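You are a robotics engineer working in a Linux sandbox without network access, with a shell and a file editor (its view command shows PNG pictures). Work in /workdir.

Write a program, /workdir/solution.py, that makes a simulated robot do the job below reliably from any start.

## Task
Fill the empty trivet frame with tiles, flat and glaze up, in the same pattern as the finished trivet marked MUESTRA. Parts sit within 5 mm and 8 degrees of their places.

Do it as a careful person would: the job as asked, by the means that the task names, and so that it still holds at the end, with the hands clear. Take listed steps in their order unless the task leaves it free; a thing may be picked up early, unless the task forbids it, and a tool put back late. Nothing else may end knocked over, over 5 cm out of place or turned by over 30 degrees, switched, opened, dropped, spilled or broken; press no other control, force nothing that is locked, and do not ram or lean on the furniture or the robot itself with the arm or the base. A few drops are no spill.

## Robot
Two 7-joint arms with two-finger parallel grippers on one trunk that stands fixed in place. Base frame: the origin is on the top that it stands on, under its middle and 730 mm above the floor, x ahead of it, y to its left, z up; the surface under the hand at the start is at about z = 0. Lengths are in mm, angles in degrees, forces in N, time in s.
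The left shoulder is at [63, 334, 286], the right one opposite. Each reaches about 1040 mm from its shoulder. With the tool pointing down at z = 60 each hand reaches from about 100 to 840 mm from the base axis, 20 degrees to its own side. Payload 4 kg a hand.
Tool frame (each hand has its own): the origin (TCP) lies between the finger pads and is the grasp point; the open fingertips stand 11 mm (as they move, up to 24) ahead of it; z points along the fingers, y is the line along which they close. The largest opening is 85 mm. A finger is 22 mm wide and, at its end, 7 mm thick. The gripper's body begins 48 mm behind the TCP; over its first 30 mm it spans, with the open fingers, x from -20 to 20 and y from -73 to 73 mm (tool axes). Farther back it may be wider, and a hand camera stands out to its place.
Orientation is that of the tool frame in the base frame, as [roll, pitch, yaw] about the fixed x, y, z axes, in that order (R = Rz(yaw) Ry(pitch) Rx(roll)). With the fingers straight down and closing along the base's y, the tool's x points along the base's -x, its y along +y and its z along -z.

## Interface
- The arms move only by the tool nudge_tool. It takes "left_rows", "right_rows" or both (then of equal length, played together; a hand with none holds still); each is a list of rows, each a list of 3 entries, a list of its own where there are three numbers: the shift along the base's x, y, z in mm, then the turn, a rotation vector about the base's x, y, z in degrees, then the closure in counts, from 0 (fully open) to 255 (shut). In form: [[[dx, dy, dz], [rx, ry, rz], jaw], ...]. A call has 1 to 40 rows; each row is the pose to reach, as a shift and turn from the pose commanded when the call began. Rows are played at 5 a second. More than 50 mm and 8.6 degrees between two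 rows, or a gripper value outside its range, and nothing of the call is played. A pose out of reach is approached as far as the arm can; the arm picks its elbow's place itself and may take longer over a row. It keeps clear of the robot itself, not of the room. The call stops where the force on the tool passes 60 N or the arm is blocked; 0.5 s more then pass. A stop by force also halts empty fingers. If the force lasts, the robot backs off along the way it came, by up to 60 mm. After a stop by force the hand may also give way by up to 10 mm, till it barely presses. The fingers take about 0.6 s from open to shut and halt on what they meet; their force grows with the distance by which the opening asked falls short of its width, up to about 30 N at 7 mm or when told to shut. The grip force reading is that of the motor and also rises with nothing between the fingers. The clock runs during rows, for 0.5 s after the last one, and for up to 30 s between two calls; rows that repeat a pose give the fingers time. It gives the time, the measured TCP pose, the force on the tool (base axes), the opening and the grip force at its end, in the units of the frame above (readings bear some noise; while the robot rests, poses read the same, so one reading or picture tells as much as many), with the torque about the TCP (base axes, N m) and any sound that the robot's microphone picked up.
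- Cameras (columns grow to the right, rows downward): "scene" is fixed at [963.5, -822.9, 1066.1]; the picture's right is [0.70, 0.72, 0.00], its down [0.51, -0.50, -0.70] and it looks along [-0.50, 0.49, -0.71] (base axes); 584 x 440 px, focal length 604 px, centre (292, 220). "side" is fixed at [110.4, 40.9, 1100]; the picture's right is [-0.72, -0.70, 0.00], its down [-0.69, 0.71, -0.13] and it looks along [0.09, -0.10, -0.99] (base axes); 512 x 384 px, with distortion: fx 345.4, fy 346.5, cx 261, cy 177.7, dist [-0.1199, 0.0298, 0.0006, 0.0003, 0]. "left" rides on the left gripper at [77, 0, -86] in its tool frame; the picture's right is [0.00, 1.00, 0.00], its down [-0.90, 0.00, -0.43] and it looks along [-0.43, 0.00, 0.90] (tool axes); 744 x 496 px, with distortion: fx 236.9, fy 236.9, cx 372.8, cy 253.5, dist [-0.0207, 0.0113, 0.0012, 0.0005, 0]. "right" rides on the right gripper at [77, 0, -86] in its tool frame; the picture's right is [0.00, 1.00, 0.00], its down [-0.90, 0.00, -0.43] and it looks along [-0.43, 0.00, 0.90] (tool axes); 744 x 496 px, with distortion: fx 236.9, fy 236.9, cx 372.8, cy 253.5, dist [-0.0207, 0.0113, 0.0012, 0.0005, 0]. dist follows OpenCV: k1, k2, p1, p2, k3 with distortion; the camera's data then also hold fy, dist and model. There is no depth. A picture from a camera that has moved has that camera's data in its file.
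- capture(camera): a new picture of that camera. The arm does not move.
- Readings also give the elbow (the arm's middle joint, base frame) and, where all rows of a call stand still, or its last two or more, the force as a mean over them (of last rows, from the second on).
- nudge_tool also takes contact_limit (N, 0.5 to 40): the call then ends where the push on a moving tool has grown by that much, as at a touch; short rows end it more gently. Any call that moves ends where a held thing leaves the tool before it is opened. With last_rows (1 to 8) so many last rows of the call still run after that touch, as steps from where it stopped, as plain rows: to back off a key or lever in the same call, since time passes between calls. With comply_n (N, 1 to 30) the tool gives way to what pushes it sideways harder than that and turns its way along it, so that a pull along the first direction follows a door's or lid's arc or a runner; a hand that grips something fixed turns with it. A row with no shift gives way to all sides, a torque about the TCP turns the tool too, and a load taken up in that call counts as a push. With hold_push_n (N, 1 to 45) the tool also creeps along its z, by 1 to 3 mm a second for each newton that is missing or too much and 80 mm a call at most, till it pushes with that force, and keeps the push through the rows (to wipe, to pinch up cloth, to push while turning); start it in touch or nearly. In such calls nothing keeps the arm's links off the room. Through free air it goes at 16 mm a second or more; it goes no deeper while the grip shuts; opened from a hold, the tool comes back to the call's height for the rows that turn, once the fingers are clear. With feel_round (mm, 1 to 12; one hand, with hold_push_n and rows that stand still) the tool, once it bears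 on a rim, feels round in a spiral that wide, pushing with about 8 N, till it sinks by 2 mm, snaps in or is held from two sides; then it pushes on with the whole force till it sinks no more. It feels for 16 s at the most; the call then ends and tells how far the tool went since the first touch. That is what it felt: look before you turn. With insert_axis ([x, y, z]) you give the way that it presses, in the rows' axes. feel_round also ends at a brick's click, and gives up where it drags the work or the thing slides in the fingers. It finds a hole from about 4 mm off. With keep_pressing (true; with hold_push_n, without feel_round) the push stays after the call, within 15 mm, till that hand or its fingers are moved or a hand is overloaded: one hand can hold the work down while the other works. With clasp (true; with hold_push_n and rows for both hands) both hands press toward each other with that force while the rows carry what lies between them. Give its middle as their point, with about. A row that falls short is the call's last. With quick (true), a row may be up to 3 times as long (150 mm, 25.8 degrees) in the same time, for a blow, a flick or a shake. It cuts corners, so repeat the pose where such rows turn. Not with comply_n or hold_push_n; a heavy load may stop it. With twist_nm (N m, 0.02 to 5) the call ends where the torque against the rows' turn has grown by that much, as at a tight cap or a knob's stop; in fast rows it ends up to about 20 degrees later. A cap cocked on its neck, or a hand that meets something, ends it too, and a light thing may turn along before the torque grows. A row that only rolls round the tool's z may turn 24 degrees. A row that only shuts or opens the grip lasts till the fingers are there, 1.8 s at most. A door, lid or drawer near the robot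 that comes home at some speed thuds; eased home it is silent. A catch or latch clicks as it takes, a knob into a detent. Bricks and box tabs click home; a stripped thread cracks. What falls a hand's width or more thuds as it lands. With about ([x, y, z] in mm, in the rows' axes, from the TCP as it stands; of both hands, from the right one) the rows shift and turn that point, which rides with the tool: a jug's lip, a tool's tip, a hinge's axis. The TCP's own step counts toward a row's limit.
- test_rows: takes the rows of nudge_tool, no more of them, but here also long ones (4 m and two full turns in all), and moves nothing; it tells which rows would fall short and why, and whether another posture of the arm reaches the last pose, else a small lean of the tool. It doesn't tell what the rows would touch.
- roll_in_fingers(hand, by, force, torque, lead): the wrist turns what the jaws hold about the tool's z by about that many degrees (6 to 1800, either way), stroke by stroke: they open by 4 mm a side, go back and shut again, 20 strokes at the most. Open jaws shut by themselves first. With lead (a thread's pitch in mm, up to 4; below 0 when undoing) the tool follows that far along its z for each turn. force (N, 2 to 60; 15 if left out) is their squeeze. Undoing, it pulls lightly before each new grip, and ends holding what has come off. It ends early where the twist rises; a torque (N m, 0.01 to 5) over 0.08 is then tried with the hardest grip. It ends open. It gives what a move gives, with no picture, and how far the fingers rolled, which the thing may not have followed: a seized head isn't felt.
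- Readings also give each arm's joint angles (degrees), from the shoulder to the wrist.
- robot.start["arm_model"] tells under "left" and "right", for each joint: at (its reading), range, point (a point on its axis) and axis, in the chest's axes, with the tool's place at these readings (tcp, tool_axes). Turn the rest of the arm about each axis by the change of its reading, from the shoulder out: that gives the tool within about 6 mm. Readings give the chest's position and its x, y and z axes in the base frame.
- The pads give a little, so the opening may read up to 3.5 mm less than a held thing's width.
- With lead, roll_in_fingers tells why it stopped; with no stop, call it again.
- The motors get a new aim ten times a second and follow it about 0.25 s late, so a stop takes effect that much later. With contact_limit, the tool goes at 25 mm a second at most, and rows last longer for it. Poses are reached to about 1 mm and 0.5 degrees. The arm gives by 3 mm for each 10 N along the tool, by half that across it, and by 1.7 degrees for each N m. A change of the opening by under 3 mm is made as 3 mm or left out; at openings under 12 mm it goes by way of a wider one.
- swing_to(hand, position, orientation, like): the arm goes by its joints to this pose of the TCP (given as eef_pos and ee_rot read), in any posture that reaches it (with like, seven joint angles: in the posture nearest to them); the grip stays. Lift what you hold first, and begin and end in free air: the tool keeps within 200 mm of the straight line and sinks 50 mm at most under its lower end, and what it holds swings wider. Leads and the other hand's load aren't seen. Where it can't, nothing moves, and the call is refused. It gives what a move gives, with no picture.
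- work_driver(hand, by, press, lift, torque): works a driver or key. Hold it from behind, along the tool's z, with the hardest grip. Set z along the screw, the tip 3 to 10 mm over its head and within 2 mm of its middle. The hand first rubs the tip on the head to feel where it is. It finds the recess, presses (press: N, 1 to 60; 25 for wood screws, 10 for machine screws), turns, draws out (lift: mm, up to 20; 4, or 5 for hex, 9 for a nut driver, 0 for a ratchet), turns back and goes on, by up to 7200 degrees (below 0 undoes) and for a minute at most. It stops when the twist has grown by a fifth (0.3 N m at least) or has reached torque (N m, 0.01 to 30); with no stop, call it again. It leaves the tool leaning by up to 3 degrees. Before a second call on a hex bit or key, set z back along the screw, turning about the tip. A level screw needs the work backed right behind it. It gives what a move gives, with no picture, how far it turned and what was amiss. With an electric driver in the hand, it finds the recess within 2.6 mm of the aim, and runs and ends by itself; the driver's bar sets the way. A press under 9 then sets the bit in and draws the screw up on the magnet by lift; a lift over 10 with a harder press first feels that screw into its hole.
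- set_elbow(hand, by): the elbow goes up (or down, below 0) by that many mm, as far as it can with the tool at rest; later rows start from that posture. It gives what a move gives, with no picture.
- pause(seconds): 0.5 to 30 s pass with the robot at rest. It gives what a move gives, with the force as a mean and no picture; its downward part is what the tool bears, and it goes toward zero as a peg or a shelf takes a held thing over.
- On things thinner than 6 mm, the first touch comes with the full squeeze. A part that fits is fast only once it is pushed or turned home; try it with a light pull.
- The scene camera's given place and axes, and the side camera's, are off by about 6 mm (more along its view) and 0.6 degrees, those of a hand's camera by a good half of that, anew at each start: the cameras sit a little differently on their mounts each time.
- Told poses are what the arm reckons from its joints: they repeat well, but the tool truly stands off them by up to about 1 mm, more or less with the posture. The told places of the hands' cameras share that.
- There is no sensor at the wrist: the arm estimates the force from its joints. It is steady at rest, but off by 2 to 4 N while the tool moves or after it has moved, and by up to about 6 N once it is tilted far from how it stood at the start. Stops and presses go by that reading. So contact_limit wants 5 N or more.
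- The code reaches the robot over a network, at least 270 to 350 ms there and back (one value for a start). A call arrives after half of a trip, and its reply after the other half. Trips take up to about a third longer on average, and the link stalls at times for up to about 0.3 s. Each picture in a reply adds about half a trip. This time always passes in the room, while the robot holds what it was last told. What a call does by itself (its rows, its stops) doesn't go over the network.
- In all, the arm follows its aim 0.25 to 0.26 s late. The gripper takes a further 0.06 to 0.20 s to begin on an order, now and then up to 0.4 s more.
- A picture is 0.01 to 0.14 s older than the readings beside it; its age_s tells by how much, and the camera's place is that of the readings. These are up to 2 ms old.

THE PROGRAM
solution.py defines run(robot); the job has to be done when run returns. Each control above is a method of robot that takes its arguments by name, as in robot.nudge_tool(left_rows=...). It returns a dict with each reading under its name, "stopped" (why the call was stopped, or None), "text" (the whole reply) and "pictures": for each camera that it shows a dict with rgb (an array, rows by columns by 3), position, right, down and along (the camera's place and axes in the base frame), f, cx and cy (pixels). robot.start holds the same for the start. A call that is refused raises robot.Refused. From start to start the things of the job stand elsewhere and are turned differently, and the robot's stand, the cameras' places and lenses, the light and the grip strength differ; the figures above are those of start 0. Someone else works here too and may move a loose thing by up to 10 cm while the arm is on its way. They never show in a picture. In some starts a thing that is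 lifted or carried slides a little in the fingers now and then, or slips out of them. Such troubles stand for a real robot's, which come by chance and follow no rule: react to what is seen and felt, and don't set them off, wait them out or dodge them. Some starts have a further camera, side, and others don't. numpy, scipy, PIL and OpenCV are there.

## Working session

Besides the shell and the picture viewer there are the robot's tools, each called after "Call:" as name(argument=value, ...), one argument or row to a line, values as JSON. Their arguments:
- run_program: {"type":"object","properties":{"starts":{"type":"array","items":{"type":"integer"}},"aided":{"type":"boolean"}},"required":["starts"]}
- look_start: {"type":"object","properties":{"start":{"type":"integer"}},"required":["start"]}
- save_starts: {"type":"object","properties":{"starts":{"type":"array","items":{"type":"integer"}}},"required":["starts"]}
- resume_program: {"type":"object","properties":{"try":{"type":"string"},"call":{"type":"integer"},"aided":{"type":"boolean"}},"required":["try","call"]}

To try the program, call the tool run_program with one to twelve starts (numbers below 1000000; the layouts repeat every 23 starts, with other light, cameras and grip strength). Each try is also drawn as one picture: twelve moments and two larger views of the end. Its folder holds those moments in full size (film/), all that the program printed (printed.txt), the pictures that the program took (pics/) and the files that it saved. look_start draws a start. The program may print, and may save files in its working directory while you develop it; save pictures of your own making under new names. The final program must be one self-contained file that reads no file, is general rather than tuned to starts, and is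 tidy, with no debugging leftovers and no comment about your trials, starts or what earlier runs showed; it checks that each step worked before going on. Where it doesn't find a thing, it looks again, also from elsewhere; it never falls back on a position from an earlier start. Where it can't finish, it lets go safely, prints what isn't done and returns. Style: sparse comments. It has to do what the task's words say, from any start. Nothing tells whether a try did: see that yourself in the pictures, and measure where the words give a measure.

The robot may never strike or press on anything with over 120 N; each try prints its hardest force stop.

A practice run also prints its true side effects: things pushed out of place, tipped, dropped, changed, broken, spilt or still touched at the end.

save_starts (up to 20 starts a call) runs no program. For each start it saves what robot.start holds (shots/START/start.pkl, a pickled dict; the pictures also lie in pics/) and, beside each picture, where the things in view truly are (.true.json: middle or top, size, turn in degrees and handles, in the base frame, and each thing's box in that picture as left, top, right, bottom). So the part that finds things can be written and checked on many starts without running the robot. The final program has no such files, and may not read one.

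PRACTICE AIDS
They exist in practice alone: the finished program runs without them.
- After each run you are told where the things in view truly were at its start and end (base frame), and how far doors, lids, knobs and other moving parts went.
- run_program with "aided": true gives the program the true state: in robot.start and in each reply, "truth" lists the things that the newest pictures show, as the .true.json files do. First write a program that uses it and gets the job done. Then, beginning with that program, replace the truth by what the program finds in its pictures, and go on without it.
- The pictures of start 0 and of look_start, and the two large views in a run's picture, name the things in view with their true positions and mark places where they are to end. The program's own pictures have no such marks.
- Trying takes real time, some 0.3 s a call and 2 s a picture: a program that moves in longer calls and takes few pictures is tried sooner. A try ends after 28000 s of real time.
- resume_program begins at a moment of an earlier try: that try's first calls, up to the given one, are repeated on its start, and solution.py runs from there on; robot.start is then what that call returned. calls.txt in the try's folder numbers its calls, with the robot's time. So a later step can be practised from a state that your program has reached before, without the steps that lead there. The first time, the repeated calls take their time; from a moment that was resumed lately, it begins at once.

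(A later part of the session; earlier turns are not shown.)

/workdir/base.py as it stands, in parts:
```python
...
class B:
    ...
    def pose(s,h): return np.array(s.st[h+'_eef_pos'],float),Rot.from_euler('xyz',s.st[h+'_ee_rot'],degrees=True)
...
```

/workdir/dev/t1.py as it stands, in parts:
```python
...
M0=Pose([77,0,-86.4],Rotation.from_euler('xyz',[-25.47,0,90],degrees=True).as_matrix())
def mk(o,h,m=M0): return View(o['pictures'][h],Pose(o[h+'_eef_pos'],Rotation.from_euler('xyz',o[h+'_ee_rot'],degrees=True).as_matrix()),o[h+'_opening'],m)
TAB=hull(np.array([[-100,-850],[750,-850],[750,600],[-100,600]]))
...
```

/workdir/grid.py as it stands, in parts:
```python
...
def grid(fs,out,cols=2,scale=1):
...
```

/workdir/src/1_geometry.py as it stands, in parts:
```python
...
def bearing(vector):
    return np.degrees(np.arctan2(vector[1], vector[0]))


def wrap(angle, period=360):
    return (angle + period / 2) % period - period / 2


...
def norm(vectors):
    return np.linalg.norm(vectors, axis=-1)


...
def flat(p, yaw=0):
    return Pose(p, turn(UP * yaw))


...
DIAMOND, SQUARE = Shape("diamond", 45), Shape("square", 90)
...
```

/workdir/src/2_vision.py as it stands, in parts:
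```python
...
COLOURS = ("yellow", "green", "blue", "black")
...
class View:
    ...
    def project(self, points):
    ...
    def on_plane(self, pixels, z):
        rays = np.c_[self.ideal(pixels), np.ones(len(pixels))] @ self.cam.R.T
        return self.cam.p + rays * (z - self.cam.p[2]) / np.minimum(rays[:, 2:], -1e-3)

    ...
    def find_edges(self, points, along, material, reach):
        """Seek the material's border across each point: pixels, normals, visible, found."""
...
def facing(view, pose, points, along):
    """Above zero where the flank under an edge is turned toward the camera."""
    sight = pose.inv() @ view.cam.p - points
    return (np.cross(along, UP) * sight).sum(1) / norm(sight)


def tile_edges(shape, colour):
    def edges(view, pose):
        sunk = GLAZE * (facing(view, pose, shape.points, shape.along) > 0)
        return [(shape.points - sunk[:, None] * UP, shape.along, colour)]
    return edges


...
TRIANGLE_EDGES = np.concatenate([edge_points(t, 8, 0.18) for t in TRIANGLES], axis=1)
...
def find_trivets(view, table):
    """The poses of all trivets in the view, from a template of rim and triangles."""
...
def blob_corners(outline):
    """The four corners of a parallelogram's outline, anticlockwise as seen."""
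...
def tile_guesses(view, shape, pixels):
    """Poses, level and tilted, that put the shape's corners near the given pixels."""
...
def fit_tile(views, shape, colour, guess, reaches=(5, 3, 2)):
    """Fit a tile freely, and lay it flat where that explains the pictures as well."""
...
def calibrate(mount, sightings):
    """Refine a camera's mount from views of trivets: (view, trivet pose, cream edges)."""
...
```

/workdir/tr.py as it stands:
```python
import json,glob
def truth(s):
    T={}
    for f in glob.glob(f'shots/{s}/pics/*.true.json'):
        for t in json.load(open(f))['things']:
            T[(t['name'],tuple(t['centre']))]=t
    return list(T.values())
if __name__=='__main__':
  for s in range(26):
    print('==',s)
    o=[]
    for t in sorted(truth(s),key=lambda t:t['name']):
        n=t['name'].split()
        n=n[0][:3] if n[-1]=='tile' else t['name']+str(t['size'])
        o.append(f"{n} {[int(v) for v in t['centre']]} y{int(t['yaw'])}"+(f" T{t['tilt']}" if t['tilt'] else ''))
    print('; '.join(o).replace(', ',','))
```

```bash
cd /workdir && cat > dev/t2.py <<'EOF'
exec(open('dev/t1.py').read().split("if __name__")[0])
from tr import truth
def blobs(view):
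    for colour in COLOURS:
        mask=cv2.morphologyEx(np.uint8(view.masks[colour]),cv2.MORPH_OPEN,np.ones((2,2),np.uint8))
        for c in cv2.findContours(mask,cv2.RETR_EXTERNAL,cv2.CHAIN_APPROX_NONE)[0]:
            if cv2.contourArea(c)>50: yield colour,c[:,0].astype(float)
def draw(im,v,shape,pose,col):
    cv2.polylines(im,[np.int32(v.project(pose@shape.corners)*16)],True,col,1,cv2.LINE_AA,4)
if __name__=='__main__':
  ims=[]
  for r,s,idx in (('005_start15',15,range(6)),('004_start0',0,(4,12,20))):
    L=pickle.load(open(f'runs/{r}/log.pkl','rb')); T=[t for t in truth(s) if t['name'].endswith('tile')]
    m=M0
    if s==0:
        vs=[mk(o,c) for _,c,o in L[:4]]; fr=find_trivets(vs[0],TAB); m=calibrate(M0,[(v,fr[0],TRIANGLE_EDGES) for v in vs])
    for i in idx:
        t,c,o=L[i]; v=mk(o,c,m); im=cv2.cvtColor(np.uint8(np.clip(v.rgb,0,255)),cv2.COLOR_RGB2BGR); t0=time.time()
        for colour,out in blobs(v):
            g=v.on_plane(out,22); area=cv2.contourArea(np.float32(g[:,:2]))
            if not 500<area<3500 or norm(g.mean(0)-v.cam.p)>520: continue
            shape=SQUARE if colour=='blue' else DIAMOND
            fits=[fit_tile([v],shape,colour,gs) for gs in tile_guesses(v,shape,blob_corners(out))]
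            f=min(fits,key=lambda f:f.cost+0.002*f.pose.tilt); ce=f.pose@[0,0,-7]
            tt=min(T,key=lambda t:norm(ce-t['centre']))
            draw(im,v,shape,f.pose,(0,0,255) if f.support<.7 else (255,255,255))
            print(i,colour[:3],int(area),'d',int(norm(ce-v.cam.p)),(ce-tt['centre']).round(1),'tilt',round(f.pose.tilt),tt['tilt'],'dy',round(wrap(f.pose.yaw-tt['yaw'],shape.period)),f.seen,[(round(float(k.support),2),round(float(k.cost),2),int(k.pose.tilt),int(k.pose.R[2,2]>0)) for k in fits])
        print('time',time.time()-t0); ims.append(im)
  grid(ims,'v/a.png',3,.8)
EOF
python3 dev/t2.py
```

```text
0 yel 1127 d 504 [ 100.9 -127.2    2. ] tilt 0 0 dy 73 40 [(0.85, 0.28, 0, 1), (0.82, 0.31, 82, 0), (0.88, 0.25, 0, 1)]
0 yel 1041 d 499 [116.6 136.    2. ] tilt 0 0 dy 77 40 [(0.93, 0.16, 0, 1), (0.93, 0.16, 0, 1), (0.9, 0.19, 82, 0)]
0 yel 2401 d 484 [ 66.6 122.7  -8. ] tilt 0 0 dy -12 40 [(0.97, 0.31, 0, 1), (0.8, 0.42, 83, 1), (0.7, 0.53, 28, 1)]
0 yel 1458 d 409 [-2.1  3.4  2. ] tilt 0 0 dy 0 40 [(1.0, 0.05, 0, 1), (1.0, 0.05, 0, 1), (1.0, 0.07, 70, 1)]
0 yel 1402 d 348 [-2.   3.1  2. ] tilt 0 0 dy 0 40 [(1.0, 0.06, 0, 1), (1.0, 0.06, 0, 1), (1.0, 0.05, 36, 1)]
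0 gre 951 d 484 [ 41.2 137.8  -0. ] tilt 0 0 dy -57 40 [(0.95, 0.11, 0, 1), (0.93, 0.14, 0, 1), (0.93, 0.13, 83, 0)]
0 gre 1105 d 480 [ 96.  114.8  -0. ] tilt 0 0 dy 33 40 [(1.0, 0.04, 0, 1), (1.0, 0.04, 0, 1), (0.95, 0.1, 84, 0)]
0 gre 1104 d 394 [-1.3  4.6 -0. ] tilt 0 0 dy 0 40 [(1.0, 0.03, 0, 1), (1.0, 0.03, 0, 1), (1.0, 0.07, 63, 1)]
0 gre 1072 d 342 [-2.6  2.9  1.3] tilt 15 12 dy -1 40 [(1.0, 0.01, 14, 1), (1.0, 0.01, 14, 1), (1.0, 0.09, 40, 1)]
0 blu 1733 d 482 [133.7  98.9   0. ] tilt 0 0 dy -36 40 [(1.0, 0.03, 0, 1), (1.0, 0.03, 0, 1), (1.0, 0.07, 87, 0)]
0 blu 1746 d 452 [24.8 97.7  2. ] tilt 0 0 dy -34 40 [(1.0, 0.03, 0, 1), (1.0, 0.03, 0, 1), (1.0, 0.06, 86, 1)]
0 blu 1762 d 338 [-2.   2.9  2. ] tilt 0 0 dy -45 40 [(1.0, 0.0, 0, 1), (1.0, 0.0, 0, 1), (1.0, 0.03, 19, 1)]
0 blu 1794 d 376 [-2.2  3.2  2. ] tilt 0 0 dy -45 40 [(1.0, 0.01, 0, 1), (1.0, 0.01, 0, 1), (0.97, 0.16, 58, 1)]
0 bla 674 d 495 [166.7 106.5   7.1] tilt 77 0 dy -25 7 [(0.75, 0.61, 19, 1), (0.89, 0.22, 89, 1), (1.0, 0.05, 76, 1)]
0 bla 1024 d 394 [-5.6  8.4 -8. ] tilt 0 0 dy 0 40 [(1.0, 0.11, 0, 1), (0.97, 0.06, 0, 1), (0.93, 0.19, 63, 1)]
time 0.5002791881561279
1 yel 1494 d 360 [-1.9 -0.7  2. ] tilt 0 0 dy 0 40 [(1.0, 0.06, 0, 1), (1.0, 0.06, 0, 1), (1.0, 0.08, 44, 1)]
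1 yel 1436 d 331 [-2.  -0.9  2. ] tilt 0 0 dy 0 40 [(1.0, 0.03, 0, 1), (1.0, 0.03, 13, 1), (1.0, 0.03, 0, 1)]
1 yel 1266 d 486 [ 100.5 -133.1    2. ] tilt 0 0 dy 73 40 [(1.0, 0.04, 0, 1), (1.0, 0.05, 84, 0), (1.0, 0.04, 0, 1)]
1 yel 1337 d 462 [ 63.  108.2   2. ] tilt 0 0 dy -12 40 [(1.0, 0.06, 0, 1), (1.0, 0.06, 0, 1), (0.9, 0.27, 88, 1)]
1 gre 1206 d 386 [-1.2 -0.1 -0. ] tilt 0 0 dy 0 40 [(1.0, 0.01, 0, 1), (1.0, 0.01, 0, 1), (1.0, 0.13, 60, 1)]
1 gre 1163 d 469 [ 41.5 132.1  -0. ] tilt 0 0 dy -57 40 [(1.0, 0.03, 0, 1), (1.0, 0.03, 0, 1), (1.0, 0.07, 87, 0)]
1 gre 1226 d 509 [  53.9 -155.4    2. ] tilt 0 0 dy 28 38 [(0.95, 0.17, 0, 1), (0.95, 0.17, 0, 1), (0.92, 0.17, 78, 0)]
1 gre 838 d 478 [ 95.6 109.3   0. ] tilt 0 0 dy 32 24 [(1.0, 0.01, 0, 1), (1.0, 0.02, 0, 1), (0.75, 0.42, 71, 0)]
1 blu 1793 d 346 [-2. -1.  2.] tilt 0 0 dy -45 40 [(1.0, 0.0, 0, 1), (1.0, 0.0, 0, 1), (1.0, 0.05, 35, 1)]
1 blu 1862 d 507 [ 85.2 -95.1   2. ] tilt 0 0 dy -40 40 [(1.0, 0.01, 0, 1), (1.0, 0.01, 0, 1), (0.85, 0.27, 79, 0)]
1 blu 1867 d 439 [25.  92.5  2. ] tilt 0 0 dy -35 40 [(1.0, 0.03, 0, 1), (1.0, 0.03, 0, 1), (0.9, 0.26, 84, 1)]
1 blu 1802 d 339 [-1.9 -1.   2. ] tilt 0 0 dy -45 40 [(1.0, 0.01, 0, 1), (1.0, 0.01, 0, 1), (1.0, 0.06, 27, 1)]
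1 bla 1122 d 349 [-2.  -0.1 -0. ] tilt 0 0 dy -1 40 [(1.0, 0.05, 0, 1), (1.0, 0.05, 0, 1), (1.0, 0.07, 36, 1)]
time 0.4534761905670166
2 yel 1442 d 342 [ 1.9 -1.7  2. ] tilt 0 0 dy 0 40 [(1.0, 0.06, 0, 1), (1.0, 0.06, 0, 1), (1.0, 0.06, 21, 1)]
2 yel 1428 d 352 [ 2.1 -1.8  2. ] tilt 0 0 dy 0 40 [(1.0, 0.04, 0, 1), (1.0, 0.05, 0, 1), (1.0, 0.05, 42, 1)]
2 gre 959 d 395 [ 3.7 -3.6 -2.1] tilt 13 12 dy 0 40 [(1.0, 0.02, 12, 1), (1.0, 0.02, 12, 1), (1.0, 0.1, 75, 1)]
2 gre 668 d 358 [2.7 0.4 2.3] tilt 13 0 dy 3 22 [(1.0, 0.08, 12, 1), (0.76, 0.43, 58, 1), (0.69, 0.48, 67, 1)]
2 blu 1765 d 364 [ 1.7 -1.8  2. ] tilt 0 0 dy -45 40 [(1.0, 0.0, 0, 1), (1.0, 0.0, 0, 1), (1.0, 0.07, 51, 1)]
2 blu 1795 d 335 [ 2. -2.  2.] tilt 0 0 dy -45 40 [(1.0, 0.0, 0, 1), (1.0, 0.0, 0, 1), (1.0, 0.04, 23, 1)]
2 bla 1122 d 337 [ 1.8 -1.7 -0. ] tilt 0 0 dy 0 40 [(1.0, 0.05, 9, 1), (1.0, 0.06, 0, 1), (1.0, 0.07, 21, 1)]
time 0.21615028381347656
3 yel 786 d 363 [1.7 1.  0.6] tilt 10 0 dy 0 20 [(1.0, 0.06, 9, 1), (1.0, 0.1, 19, 1), (1.0, 0.1, 37, 1)]
3 gre 1109 d 343 [-1.  -1.8 -0. ] tilt 0 0 dy 0 40 [(1.0, 0.05, 0, 1), (1.0, 0.04, 31, 1), (1.0, 0.05, 0, 1)]
3 gre 1106 d 381 [ 0.4 -2.3 -0. ] tilt 0 0 dy 0 39 [(1.0, 0.02, 0, 1), (1.0, 0.02, 0, 1), (0.97, 0.08, 59, 1)]
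3 blu 1674 d 363 [-0.3 -2.5 -0. ] tilt 0 0 dy -44 40 [(1.0, 0.02, 0, 1), (1.0, 0.02, 0, 1), (1.0, 0.06, 47, 1)]
3 blu 1763 d 332 [-0.7 -1.3 -0. ] tilt 0 0 dy -45 40 [(1.0, 0.01, 0, 1), (1.0, 0.01, 0, 1), (1.0, 0.01, 0, 1)]
3 bla 960 d 510 [-225.2   48.9    2.7] tilt 68 0 dy -48 40 [(0.3, 1.08, 30, 1), (0.31, 1.04, 67, 0), (0.45, 0.82, 68, 1)]
3 bla 764 d 357 [-2.1  1.5 -0.1] tilt 17 0 dy 1 21 [(1.0, 0.05, 16, 1), (1.0, 0.06, 16, 1), (1.0, 0.06, 55, 1)]
time 0.22165513038635254
4 yel 1390 d 393 [2.8 1.6 0. ] tilt 0 0 dy 0 40 [(1.0, 0.05, 0, 1), (1.0, 0.05, 0, 1), (1.0, 0.08, 63, 1)]
4 yel 1181 d 401 [2.9 1.8 0. ] tilt 0 0 dy 0 40 [(1.0, 0.02, 0, 1), (1.0, 0.02, 0, 1), (0.97, 0.16, 68, 1)]
4 yel 1141 d 494 [ 45.3 158.8  -0. ] tilt 0 0 dy 78 38 [(0.97, 0.06, 0, 1), (1.0, 0.05, 82, 0), (0.97, 0.06, 0, 1)]
4 yel 686 d 488 [  88.3 -158.6   -0. ] tilt 0 0 dy -16 17 [(1.0, 0.01, 0, 1), (1.0, 0.04, 67, 1), (1.0, 0.05, 61, 1)]
4 gre 1001 d 418 [-0.4 -2.9 -8. ] tilt 0 0 dy 1 40 [(1.0, 0.03, 0, 1), (1.0, 0.03, 0, 1), (0.97, 0.07, 74, 1)]
4 gre 1132 d 337 [ 2.4 -0.9 -3.2] tilt 12 0 dy 0 40 [(1.0, 0.01, 12, 1), (1.0, 0.02, 16, 1), (1.0, 0.02, 14, 1)]
4 gre 913 d 518 [ 44.1 127.2  -0. ] tilt 0 0 dy -59 23 [(1.0, 0.06, 0, 1), (0.78, 0.42, 64, 0), (0.75, 0.43, 40, 1)]
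4 gre 1225 d 481 [  57.6 -158.4   -0. ] tilt 0 0 dy 29 40 [(1.0, 0.05, 0, 1), (1.0, 0.05, 0, 1), (0.97, 0.19, 84, 0)]
4 blu 1649 d 370 [ 2.9 -0.1 -0. ] tilt 0 0 dy -44 40 [(1.0, 0.02, 0, 1), (1.0, 0.02, 0, 1), (1.0, 0.06, 53, 1)]
4 blu 1739 d 341 [ 1.8  0.8 -0. ] tilt 0 0 dy -45 40 [(1.0, 0.01, 0, 1), (1.0, 0.01, 0, 1), (1.0, 0.04, 26, 1)]
4 blu 1846 d 465 [ 88.8 -97.9  -0. ] tilt 0 0 dy -40 40 [(1.0, 0.02, 0, 1), (1.0, 0.02, 0, 1), (0.88, 0.24, 88, 0)]
4 bla 812 d 509 [-182.2   38.     1. ] tilt 7 0 dy 85 40 [(0.05, 1.37, 7, 1), (0.0, 1.44, 44, 1), (0.03, 1.4, 85, 1)]
4 bla 1191 d 387 [ 2.8 -3.9 -8. ] tilt 0 0 dy 0 40 [(1.0, 0.01, 0, 1), (1.0, 0.01, 0, 1), (1.0, 0.11, 59, 1)]
time 0.4246866703033447
5 yel 1347 d 449 [3.5 1.9 0. ] tilt 0 0 dy 0 40 [(0.97, 0.07, 0, 1), (0.97, 0.07, 0, 1), (0.97, 0.13, 84, 1)]
5 yel 1273 d 518 [3.1 3.3 0. ] tilt 0 0 dy 0 40 [(1.0, 0.02, 0, 1), (1.0, 0.02, 0, 1), (1.0, 0.11, 79, 0)]
5 yel 1381 d 362 [ 2.  -0.9  2. ] tilt 0 0 dy 0 40 [(1.0, 0.04, 0, 1), (1.0, 0.05, 0, 1), (1.0, 0.07, 47, 1)]
5 yel 1372 d 341 [ 1.5 -0.1 -0. ] tilt 0 0 dy 0 40 [(1.0, 0.02, 0, 1), (1.0, 0.05, 22, 1), (1.0, 0.02, 0, 1)]
5 yel 1268 d 345 [ 42.6 160.8   2. ] tilt 0 0 dy 78 40 [(1.0, 0.05, 0, 1), (1.0, 0.05, 0, 1), (1.0, 0.09, 26, 1)]
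5 yel 1113 d 365 [ 65.5 107.5  -0. ] tilt 0 0 dy -13 29 [(1.0, 0.01, 0, 1), (1.0, 0.03, 51, 1), (1.0, 0.01, 0, 1)]
5 gre 936 d 399 [ 2.8 -1.  -0. ] tilt 0 0 dy 1 40 [(0.93, 0.16, 0, 1), (0.93, 0.16, 0, 1), (0.93, 0.13, 71, 1)]
5 gre 1126 d 394 [ 1.6  1.2 -0. ] tilt 0 0 dy 0 40 [(1.0, 0.05, 0, 1), (1.0, 0.04, 0, 1), (1.0, 0.15, 65, 1)]
5 gre 1290 d 459 [ 0.6 -0.8 -0. ] tilt 0 0 dy 0 40 [(1.0, 0.02, 0, 1), (1.0, 0.02, 89, 1), (1.0, 0.01, 0, 1)]
5 gre 1208 d 362 [ 45.3 127.3  -8. ] tilt 0 0 dy -58 40 [(1.0, 0.01, 0, 1), (1.0, 0.04, 41, 1), (1.0, 0.01, 0, 1)]
5 gre 1106 d 352 [  56.5 -157.3   -0. ] tilt 0 0 dy 29 29 [(1.0, 0.02, 0, 1), (1.0, 0.02, 0, 1), (1.0, 0.03, 30, 1)]
5 blu 1707 d 469 [ 1.8 -2.  -0. ] tilt 0 0 dy -44 40 [(1.0, 0.02, 0, 1), (1.0, 0.02, 0, 1), (1.0, 0.12, 88, 0)]
5 blu 1730 d 404 [ 0.6 -0.5 -0. ] tilt 0 0 dy -45 40 [(1.0, 0.01, 0, 1), (1.0, 0.01, 0, 1), (0.97, 0.15, 72, 1)]
5 blu 1740 d 476 [ 2.2 -1.4 -3.1] tilt 0 0 dy -45 40 [(1.0, 0.0, 0, 1), (0.93, 0.2, 86, 0), (1.0, 0.0, 0, 1)]
5 blu 1790 d 360 [27.6 91.7 -0. ] tilt 0 0 dy -35 40 [(1.0, 0.01, 0, 1), (1.0, 0.01, 0, 1), (1.0, 0.13, 46, 1)]
5 blu 1807 d 340 [ 87.4 -96.6   0. ] tilt 0 0 dy -40 40 [(1.0, 0.03, 0, 1), (1.0, 0.03, 0, 1), (1.0, 0.02, 23, 1)]
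5 bla 1146 d 439 [ 0.2 -5.4 -8. ] tilt 0 0 dy 0 40 [(0.9, 0.18, 0, 1), (0.9, 0.18, 0, 1), (0.88, 0.23, 83, 1)]
5 bla 1161 d 364 [ 0.9  1.2 -3.2] tilt 4 0 dy -1 40 [(1.0, 0.01, 4, 1), (1.0, 0.01, 4, 1), (1.0, 0.1, 49, 1)]
time 0.623878002166748
4 yel 1115 d 201 [-1.5 -0.3  0. ] tilt 0 0 dy 1 28 [(1.0, 0.04, 0, 1), (1.0, 0.04, 0, 1), (1.0, 0.08, 79, 1)]
4 yel 1414 d 175 [-0.9  0.1  2. ] tilt 0 0 dy 0 40 [(1.0, 0.01, 0, 1), (1.0, 0.01, 0, 1), (1.0, 0.03, 0, 1)]
4 gre 994 d 224 [-1.7  0.9 -0. ] tilt 0 0 dy 0 28 [(1.0, 0.02, 0, 1), (1.0, 0.09, 87, 0), (1.0, 0.02, 0, 1)]
4 gre 1107 d 245 [-2.1  0.8 -0. ] tilt 0 0 dy 1 40 [(1.0, 0.06, 0, 1), (1.0, 0.06, 0, 1), (0.85, 0.26, 76, 0)]
4 bla 567 d 362 [-12.6 136.3  -0. ] tilt 0 0 dy 87 14 [(0.93, 0.22, 0, 1), (0.58, 0.63, 35, 0), (0.58, 0.63, 18, 1)]
4 bla 688 d 362 [-72.3  95.3   0. ] tilt 0 0 dy -57 13 [(1.0, 0.05, 0, 1), (0.6, 0.61, 37, 0), (0.62, 0.58, 14, 1)]
4 bla 1161 d 181 [-1.6  1.1 -0.4] tilt 3 0 dy 0 40 [(1.0, 0.02, 3, 1), (1.0, 0.03, 3, 1), (0.8, 0.44, 44, 1)]
time 0.22453093528747559
12 yel 1305 d 220 [0.6 0.6 2. ] tilt 0 0 dy 0 35 [(1.0, 0.01, 0, 1), (0.97, 0.13, 88, 0), (1.0, 0.01, 0, 1)]
12 yel 692 d 310 [  12.9 -167.1    2. ] tilt 0 0 dy -63 20 [(1.0, 0.02, 0, 1), (1.0, 0.04, 40, 0), (1.0, 0.02, 28, 1)]
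12 gre 1116 d 177 [-1.9  0.7 -0. ] tilt 0 0 dy 0 40 [(1.0, 0.02, 0, 1), (1.0, 0.02, 0, 1), (0.78, 0.39, 36, 1)]
12 blu 1569 d 249 [-2.1  0.6  0. ] tilt 0 0 dy -45 29 [(1.0, 0.01, 0, 1), (1.0, 0.01, 0, 1), (0.9, 0.2, 75, 0)]
12 blu 1786 d 187 [-1.7  0.9  0. ] tilt 0 0 dy 45 40 [(1.0, 0.02, 0, 1), (1.0, 0.02, 0, 1), (0.68, 0.55, 52, 1)]
12 bla 686 d 362 [-133.3   22.9   -1.5] tilt 9 0 dy -30 14 [(1.0, 0.01, 9, 1), (0.6, 0.59, 37, 0), (0.6, 0.59, 15, 1)]
12 bla 688 d 360 [-116.1  107.1    9.7] tilt 39 0 dy -31 16 [(0.88, 0.18, 9, 1), (1.0, 0.02, 39, 0), (0.6, 0.59, 13, 1)]
12 bla 1204 d 170 [-1.2 -0.1 -2. ] tilt 1 0 dy 1 40 [(0.97, 0.24, 0, 1), (0.97, 0.24, 0, 1), (1.0, 0.08, 1, 1)]
time 0.23110222816467285
20 yel 1367 d 257 [1.1 0.4 2. ] tilt 0 0 dy 0 40 [(1.0, 0.02, 0, 1), (1.0, 0.02, 0, 1), (0.82, 0.3, 74, 0)]
20 gre 1025 d 313 [-1.6 -0.9 -0. ] tilt 0 0 dy 1 27 [(1.0, 0.02, 0, 1), (1.0, 0.03, 58, 0), (1.0, 0.02, 0, 1)]
20 gre 785 d 269 [-30.5 -64.4   5. ] tilt 21 0 dy -90 40 [(1.0, 0.02, 20, 1), (1.0, 0.01, 20, 1), (0.85, 0.27, 52, 0)]
20 blu 1791 d 177 [-1.6  0.1  0. ] tilt 0 0 dy 45 40 [(1.0, 0.03, 0, 1), (1.0, 0.03, 0, 1), (0.7, 0.47, 53, 1)]
20 bla 2102 d 361 [-103.9  151.7   14.2] tilt 26 0 dy 64 13 [(0.47, 0.83, 59, 1), (0.17, 1.2, 22, 1), (0.85, 0.23, 25, 0)]
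20 bla 1190 d 199 [-1.4 -2.2 -2.7] tilt 1 0 dy 1 40 [(1.0, 0.02, 0, 1), (1.0, 0.02, 0, 1), (0.57, 0.62, 59, 1)]
time 0.17908310890197754
```

View /workdir/v/a.png

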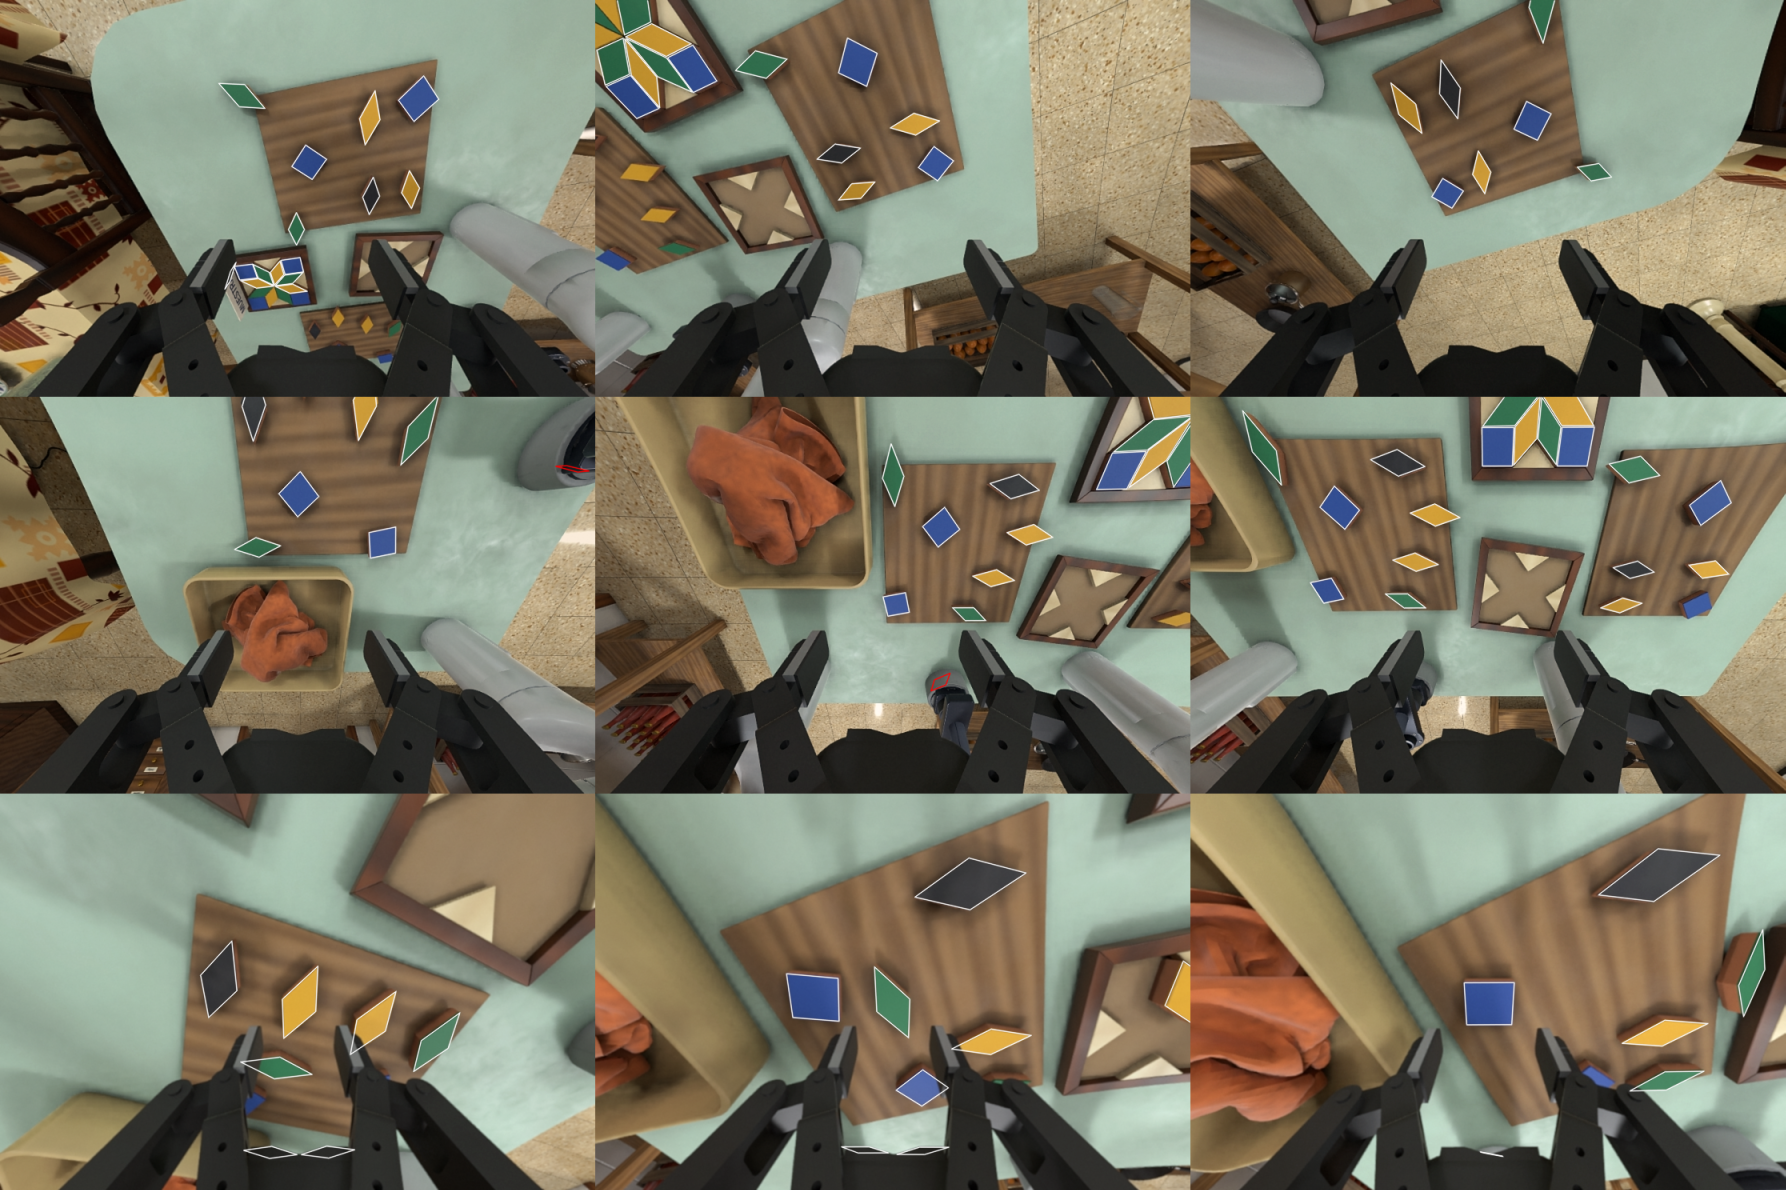

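```bash
cd /workdir && cat > dev/t3.py <<'EOF'
exec(open('dev/t2.py').read().split("\nif __name__")[0])
ims=[]
for r in ('004_start0','004_start23'):
    L=pickle.load(open(f'runs/{r}/log.pkl','rb'))
    vs=[mk(o,c) for _,c,o in L[:4]]; fr=find_trivets(vs[0],TAB); m=calibrate(M0,[(v,fr[0],TRIANGLE_EDGES) for v in vs])
    print(r,[t for t,_,_ in L[28:]])
    for i0,colour in ((4,'yellow'),(12,'green'),(20,'blue')):
        shape=SQUARE if colour=='blue' else DIAMOND
        for i in range(i0,i0+8):
            t,c,o=L[i]; v=mk(o,c,m)
            near=(L[i0+2][2] if i<i0+2 else o if i<i0+6 else L[i0+5][2])['left_eef_pos']-UP*18
            bl=[out for col,out in blobs(v) if col==colour and cv2.contourArea(np.float32(out))>300]
            if not bl: continue
            out=min(bl,key=lambda b:norm(b.mean(0)-v.project(near)))
            g=v.on_plane(blob_corners(out),near[2]); k=int(norm(g[1]-g[3])>norm(g[0]-g[2]))
            f=fit(tile_edges(shape,colour),flat(g.mean(0),bearing(g[k]-g[k+2])),[v],(8,8,6,15,15,10),(6,3,2))
            fl=flat(v.tool.p,v.tool.yaw)
            print(colour[:3],t[:4],P(f.pose),'| tool',P(fl.inv()@f.pose) if i0+1<i<i0+7 else '',f.seen,round(f.cost,2))
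            if t in('lift','over','released'):
                im=cv2.cvtColor(np.uint8(np.clip(v.rgb,0,255)),cv2.COLOR_RGB2BGR); im[~v.clear,2]+=60; draw(im,v,shape,f.pose,(255,255,255)); ims.append(im[130:496,220:530])
grid(ims,'v/a.png',6,1)
EOF
python3 dev/t3.py
```

```text
004_start0 ['tub', 'tub', '', '']
yel hove [345.96  90.38  23.34] y-90.03 t[-0.18  0.63] | tool  40 0.0
yel low [345.92  90.79  22.17] y-90.05 t[0.6  0.83] | tool  40 0.02
yel grip [346.67  90.9   22.62] y-89.47 t[-0.01  0.19] | tool [ -1.13  -0.11 -17.68] y-22.07 t[-0.18  0.07] 28 0.0
yel lift [346.04  91.42  51.77] y-89.76 t[1.2  0.29] | tool [ -1.29  -0.18 -18.13] y-22.36 t[0.19 1.22] 28 0.01
yel over [287.61 -83.6   38.35] y20.10 t[-2.3   1.08] | tool [ -2.96  -0.12 -20.25] y-22.70 t[-0.96  2.35] 28 0.01
yel in [287.88 -83.96  27.35] y19.94 t[-2.76  1.06] | tool [ -3.3   -0.15 -20.65] y-22.86 t[-1.31  2.65] 28 0.02
yel rele [287.75 -81.11  23.88] y25.27 t[-0.37  0.58] | tool [ -1.32   2.32 -24.42] y-17.83 t[0.13 0.68] 35 0.07
yel afte [288.93 -80.08  27.07] y25.87 t[ 2.16 -0.45] | tool  40 0.02
gre hove [338.09 170.7   22.11] y-170.92 t[-1.25 -1.29] | tool  40 0.0
gre low [337.68 170.29  21.05] y-170.55 t[0.75 0.53] | tool  40 0.02
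gre grip [337.87 170.43  21.04] y-170.49 t[0.68 0.8 ] | tool [ -2.36  -0.12 -19.46] y-157.09 t[0.48 0.94] 27 0.01
gre lift [338.46 169.86  52.59] y-169.96 t[-1.76  0.81] | tool [ -1.74  -0.66 -18.01] y-156.56 t[-1.9   0.38] 25 0.01
gre over [310.51  13.69  19.81] y-178.89 t[17.95  1.53] | tool [-55.67 115.99 -39.29] y-143.49 t[13.75 11.64] 35 0.17
gre in [310.32  15.09  19.09] y-178.38 t[19.09  2.04] | tool [-56.91 116.7  -29.21] y-142.98 t[14.38 12.72] 32 0.07
gre rele [325.16  -9.12  31.18] y-83.86 t[-20.51 -27.39] | tool [-30.84 105.65 -17.32] y-48.46 t[ -0.85 -34.21] 40 1.05
gre afte [310.23  15.11  19.01] y-178.62 t[17.95  1.74] | tool  33 0.05
blu hove [361.59 236.05  22.38] y25.99 t[-0.14  0.62] | tool  40 0.0
blu low [361.33 236.01  21.93] y-64.43 t[0.89 0.31] | tool  40 0.02
blu grip [360.57 236.23  20.86] y25.05 t[2.13 1.05] | tool [ -2.34  -0.36 -17.94] y44.15 t[1.67 1.68] 20 0.01
blu lift [360.58 236.49  52.49] y25.76 t[1.03 1.56] | tool [ -2.29  -0.48 -18.01] y44.86 t[0.47 1.81] 20 0.01
blu over [304.62 -44.48  39.93] y-136.51 t[-0.59  1.26] | tool [ -2.19   0.14 -17.97] y-134.41 t[-0.64  1.24] 21 0.0
blu in [305.15 -45.5   36.24] y-136.68 t[-1.18  1.06] | tool [ -2.15  -0.08 -17.96] y-134.58 t[-1.22  1.02] 21 0.02
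blu rele [303.44 -44.18  24.25] y38.20 t[0.02 0.28] | tool [ -4.02   1.57 -30.15] y40.30 t[0.01 0.28] 33 0.04
blu afte [303.67 -44.36  24.96] y38.84 t[-0.69 -0.22] | tool  40 0.02
004_start23 ['tub', 'tub', '', '']
yel hove [347.52  89.4   23.79] y-89.93 t[-1.53  0.15] | tool  40 0.01
yel low [347.2   90.41  21.42] y-90.41 t[0.69 1.57] | tool  40 0.01
yel grip [347.49  89.52  23.26] y-90.78 t[ 0.78 -0.69] | tool [  1.17   0.26 -16.64] y-23.18 t[0.94 0.46] 25 0.01
yel lift [347.17  89.81  52.6 ] y-90.90 t[ 1.68 -0.14] | tool [  1.01   0.1  -17.2 ] y-23.30 t[0.77 1.5 ] 25 0.01
yel over [290.24 -80.98  41.98] y19.65 t[-0.23  1.34] | tool [  0.53   0.21 -17.32] y-23.35 t[0.74 1.13] 25 0.01
yel in [290.42 -81.03  30.46] y20.01 t[0.34 0.77] | tool [  0.56   0.13 -17.24] y-22.99 t[0.77 0.33] 25 0.01
yel rele [289.79 -82.42  23.32] y19.94 t[-0.26  0.29] | tool [ -0.79  -0.39 -24.58] y-23.06 t[0.01 0.39] 36 0.02
yel afte [290.62 -81.7   25.16] y20.22 t[ 0.37 -0.14] | tool  40 0.01
gre hove [339.28 170.33  20.15] y-170.90 t[0.01 0.69] | tool  40 0.01
gre low [339.2  170.16  20.44] y-170.89 t[0.36 0.55] | tool  40 0.02
gre grip [339.47 170.12  21.05] y-171.16 t[ 0.48 -0.01] | tool [ -0.69  -0.24 -19.05] y-157.66 t[0.47 0.1 ] 28 0.0
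gre lift [338.29 170.62  49.88] y-170.89 t[1.32 1.2 ] | tool [ -1.18  -0.26 -20.02] y-157.39 t[1.01 1.47] 28 0.0
gre over [ 287.91 -111.42   38.38] y156.06 t[1.91 0.9 ] | tool [ -1.47  -0.12 -20.62] y-157.14 t[0.66 2.01] 27 0.01
gre in [ 288.56 -112.21   28.32] y155.74 t[ 0.87 -0.24] | tool [ -0.86  -0.2  -19.48] y-157.46 t[0.77 0.47] 27 0.02
gre rele [ 287.05 -113.04   21.13] y155.17 t[3.23 0.36] | tool [ -1.14  -2.01 -26.37] y-158.03 t[1.95 2.6 ] 34 0.03
gre afte [ 287.58 -113.62   22.33] y154.99 t[0.32 0.29] | tool  40 0.02
blu hove [362.78 236.37  21.39] y-154.44 t[-0.28  0.4 ] | tool  40 0.01
blu low [362.73 236.04  21.12] y-64.61 t[0.51 0.92] | tool  40 0.02
blu grip [363.37 235.67  21.99] y-64.45 t[0.18 0.61] | tool [  0.77  -0.18 -17.21] y-45.55 t[-0.02  0.64] 22 0.0
blu lift [364.15 235.39  52.75] y26.12 t[-0.74  1.03] | tool [  0.97  -0.2  -17.15] y45.02 t[-1.03  0.74] 22 0.01
blu over [307.21 -43.96  40.  ] y43.49 t[-1.82  0.94] | tool [  0.62  -0.34 -17.6 ] y45.59 t[-1.86  0.87] 22 0.01
blu in [307.63 -44.61  29.3 ] y43.40 t[-1.36  0.75] | tool [  0.54  -0.29 -17.5 ] y45.40 t[-1.39  0.71] 22 0.02
blu rele [307.26 -44.56  23.25] y43.26 t[0.27 0.7 ] | tool [  0.27  -0.25 -23.55] y45.26 t[0.25 0.71] 31 0.02
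blu afte [307.55 -44.77  23.75] y43.52 t[0.29 0.28] | tool  40 0.01
```

View /workdir/v/a.png

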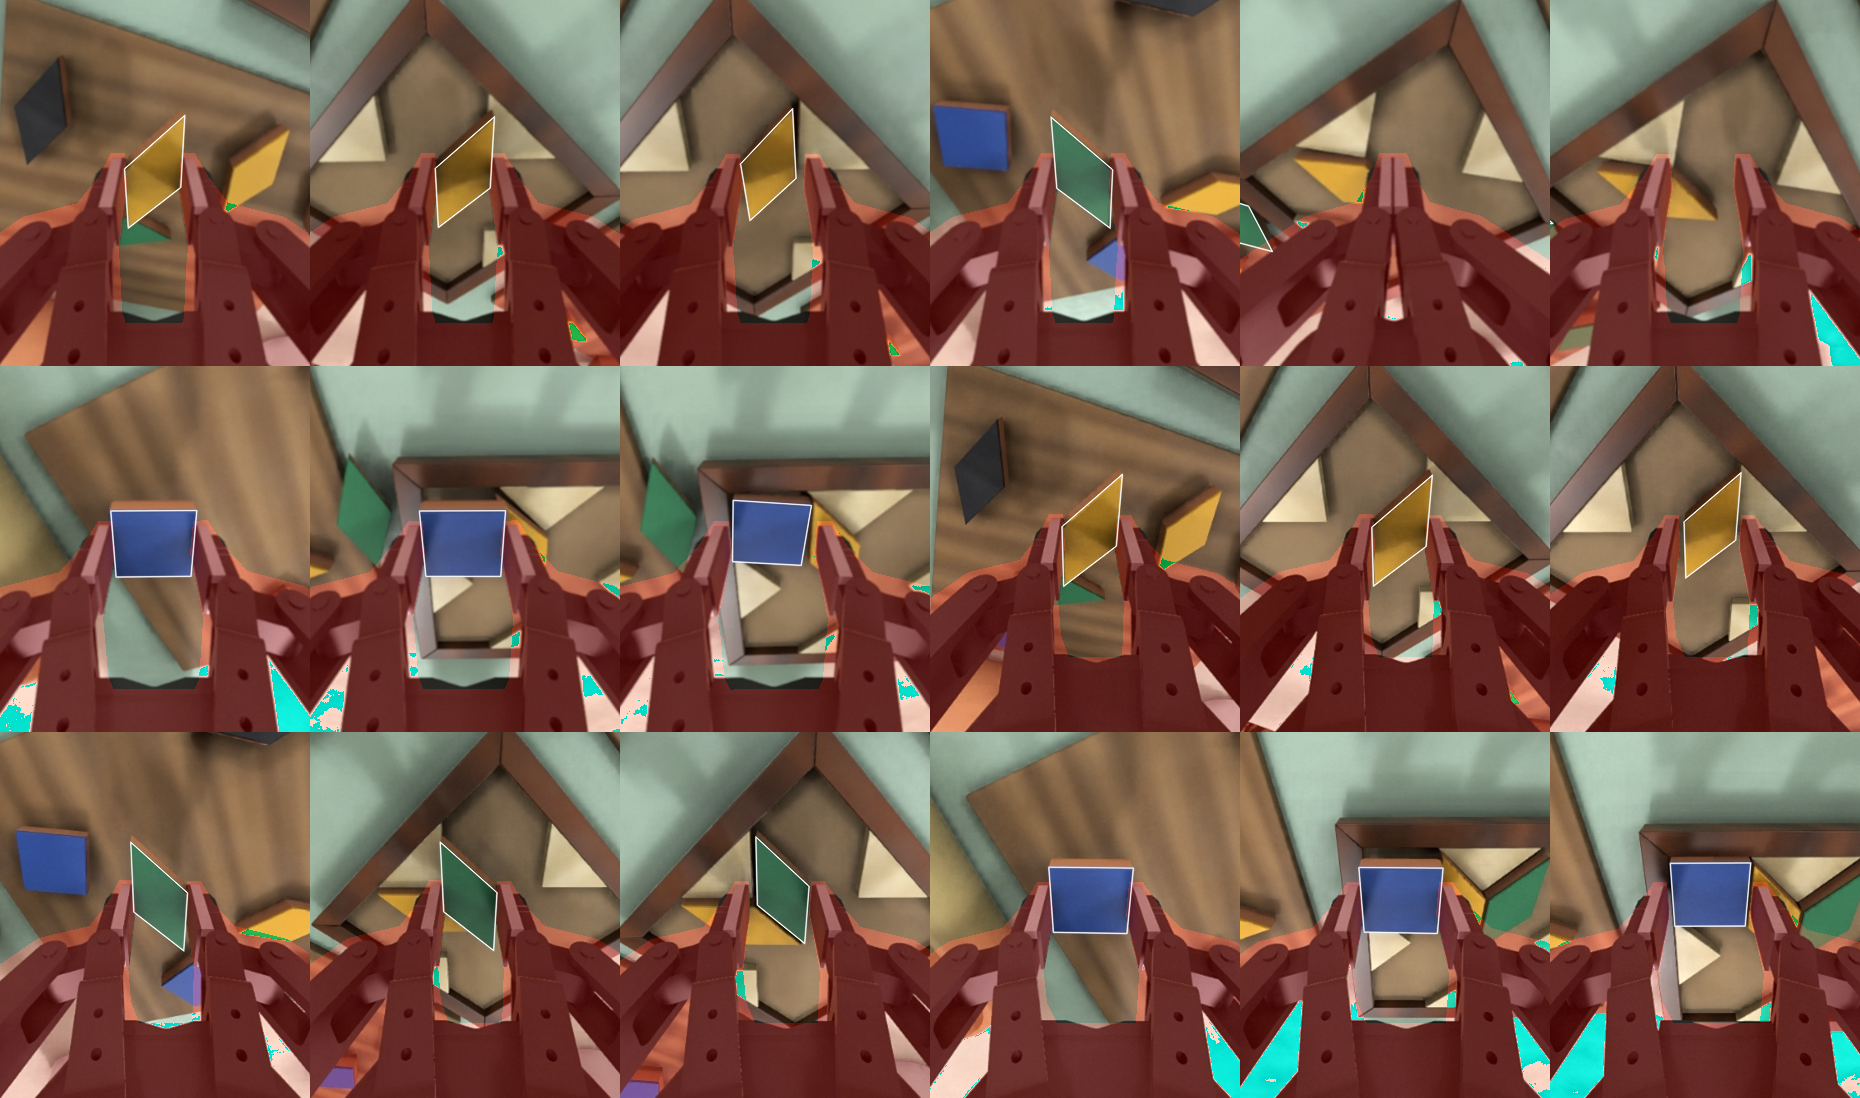

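```bash
cd /workdir && ls -la src dev && ls runs
```

```text
dev:
total 36
drwxr-xr-x 2 agent agent 4096 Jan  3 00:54 .
drwxr-xr-x 9 agent agent 4096 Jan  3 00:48 ..
-rw-r--r-- 1 agent agent 4889 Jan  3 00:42 ba.py
-rw-r--r-- 1 agent agent 1183 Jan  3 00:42 prof.py
-rw-r--r-- 1 agent agent 1741 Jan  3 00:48 t1.py
-rw-r--r-- 1 agent agent 1927 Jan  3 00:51 t2.py
-rw-r--r-- 1 agent agent 1398 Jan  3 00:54 t3.py
-rw-r--r-- 1 agent agent 1409 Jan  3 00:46 tub.py

src:
total 32
drwxr-xr-x 2 agent agent  4096 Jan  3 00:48 .
drwxr-xr-x 9 agent agent  4096 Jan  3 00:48 ..
-rw-r--r-- 1 agent agent  6301 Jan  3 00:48 1_geometry.py
-rw-r--r-- 1 agent agent 15522 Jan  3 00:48 2_vision.py
003_start0
004_start0
004_start23
005_start15
```

```bash
cd /workdir && cat > dev/t4.py <<'EOF'
exec(open('dev/t2.py').read().split("\nif __name__")[0])
ims=[]
for r in ('004_start0','004_start23'):
    L=pickle.load(open(f'runs/{r}/log.pkl','rb'))
    vs=[mk(o,c) for _,c,o in L[:4]]; fr=find_trivets(vs[0],TAB); m=calibrate(M0,[(v,fr[0],TRIANGLE_EDGES) for v in vs])
    for i0,colour in ((4,'yellow'),(12,'green'),(20,'blue')):
        shape=SQUARE if colour=='blue' else DIAMOND
        line=''
        for i in list(range(i0,i0+4))+[i0+6,i0+7]:
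            t,c,o=L[i]; v=mk(o,c,m)
            if r=='004_start0' and colour=='green' and i>i0+3: continue
            near=(L[i0+2][2] if i<i0+2 else o if i<i0+6 else L[i0+5][2])['left_eef_pos']-UP*18
            near[2]=22 if i<i0+3 else 24 if i>i0+5 else 22+o['left_eef_pos'][2]-L[i0+2][2]['left_eef_pos'][2]
            bl=[out for col,out in blobs(v) if col==colour and cv2.contourArea(np.float32(out))>300]
            out=min(bl,key=lambda b:norm(b.mean(0)-v.project(near)))
            g=v.on_plane(blob_corners(out),near[2]); k=int(norm(g[1]-g[3])>norm(g[0]-g[2]))
            E=tile_edges(shape,colour); v.clear[:]=True
            f=fit(E,flat(g.mean(0),bearing(g[k]-g[k+2])),[v],(8,8,.01,.01,.01,10),(6,3,2))
            pts,al,_=E(v,f.pose)[0]; e,n,vis,fo=v.find_edges(f.pose@pts,al@f.pose.R.T,colour,2)
            err=((e-v.project(f.pose@pts))*n).sum(1).reshape(4,10); fc=facing(v,f.pose,shape.points,shape.along).reshape(4,10).mean(1)
            d=np.median(err,1); pr=[(d[0]+d[2],max(fc[0],fc[2])),(d[1]+d[3],max(fc[1],fc[3]))]; pr.sort(key=lambda a:a[1])
            line+=f' {t[:3]} '+' '.join(f'{a:+.2f}({b:+.1f})' for a,b in pr)
            if t=='lift':
                im=cv2.cvtColor(np.uint8(np.clip(v.rgb,0,255)),cv2.COLOR_RGB2BGR); ims.append(cv2.resize(im[230:365,315:430],None,fx=4,fy=4,interpolation=cv2.INTER_NEAREST))
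        print(colour[:3],line)
grid(ims,'v/a.png',3,1)
EOF
python3 dev/t4.py
```

```text
yel  hov +0.21(-0.1) +0.27(+0.3) low +0.15(-0.1) +0.43(+0.4) gri +0.25(-0.1) +0.26(+0.4) lif +0.41(-0.1) +0.54(+0.4) rel +0.12(-0.0) +0.19(+0.3) aft +0.65(-0.0) +0.27(+0.2)
gre  hov -0.11(-0.1) -0.28(+0.3) low -0.38(-0.1) -0.13(+0.4) gri -0.54(-0.1) -0.09(+0.4) lif -0.74(-0.1) -0.22(+0.4)
blu  hov +0.10(-0.1) +0.39(+0.4) low -0.13(-0.2) +0.34(+0.5) gri -1.09(-0.2) +0.73(+0.5) lif -1.07(-0.2) +0.80(+0.5) rel -0.07(-0.1) +0.35(+0.5) aft +0.26(-0.1) +0.18(+0.4)
yel  hov +0.22(-0.1) +0.20(+0.3) low -0.04(-0.1) +0.18(+0.3) gri -0.39(-0.1) +0.14(+0.4) lif -0.28(-0.1) +0.34(+0.3) rel -0.20(-0.1) -0.16(+0.3) aft +0.13(-0.1) +0.18(+0.3)
gre  hov -0.29(-0.1) -0.28(+0.2) low -0.78(-0.1) -0.48(+0.3) gri -1.04(-0.1) -0.35(+0.3) lif -0.94(-0.1) -0.23(+0.3) rel -0.49(-0.1) -0.31(+0.3) aft -0.35(-0.1) -0.30(+0.2)
blu  hov -0.15(-0.1) -0.07(+0.3) low -0.75(-0.1) +0.26(+0.5) gri -1.22(-0.1) +0.52(+0.5) lif -1.22(-0.1) +0.67(+0.5) rel -0.64(-0.1) +0.05(+0.5) aft -0.10(-0.1) +0.04(+0.3)
```

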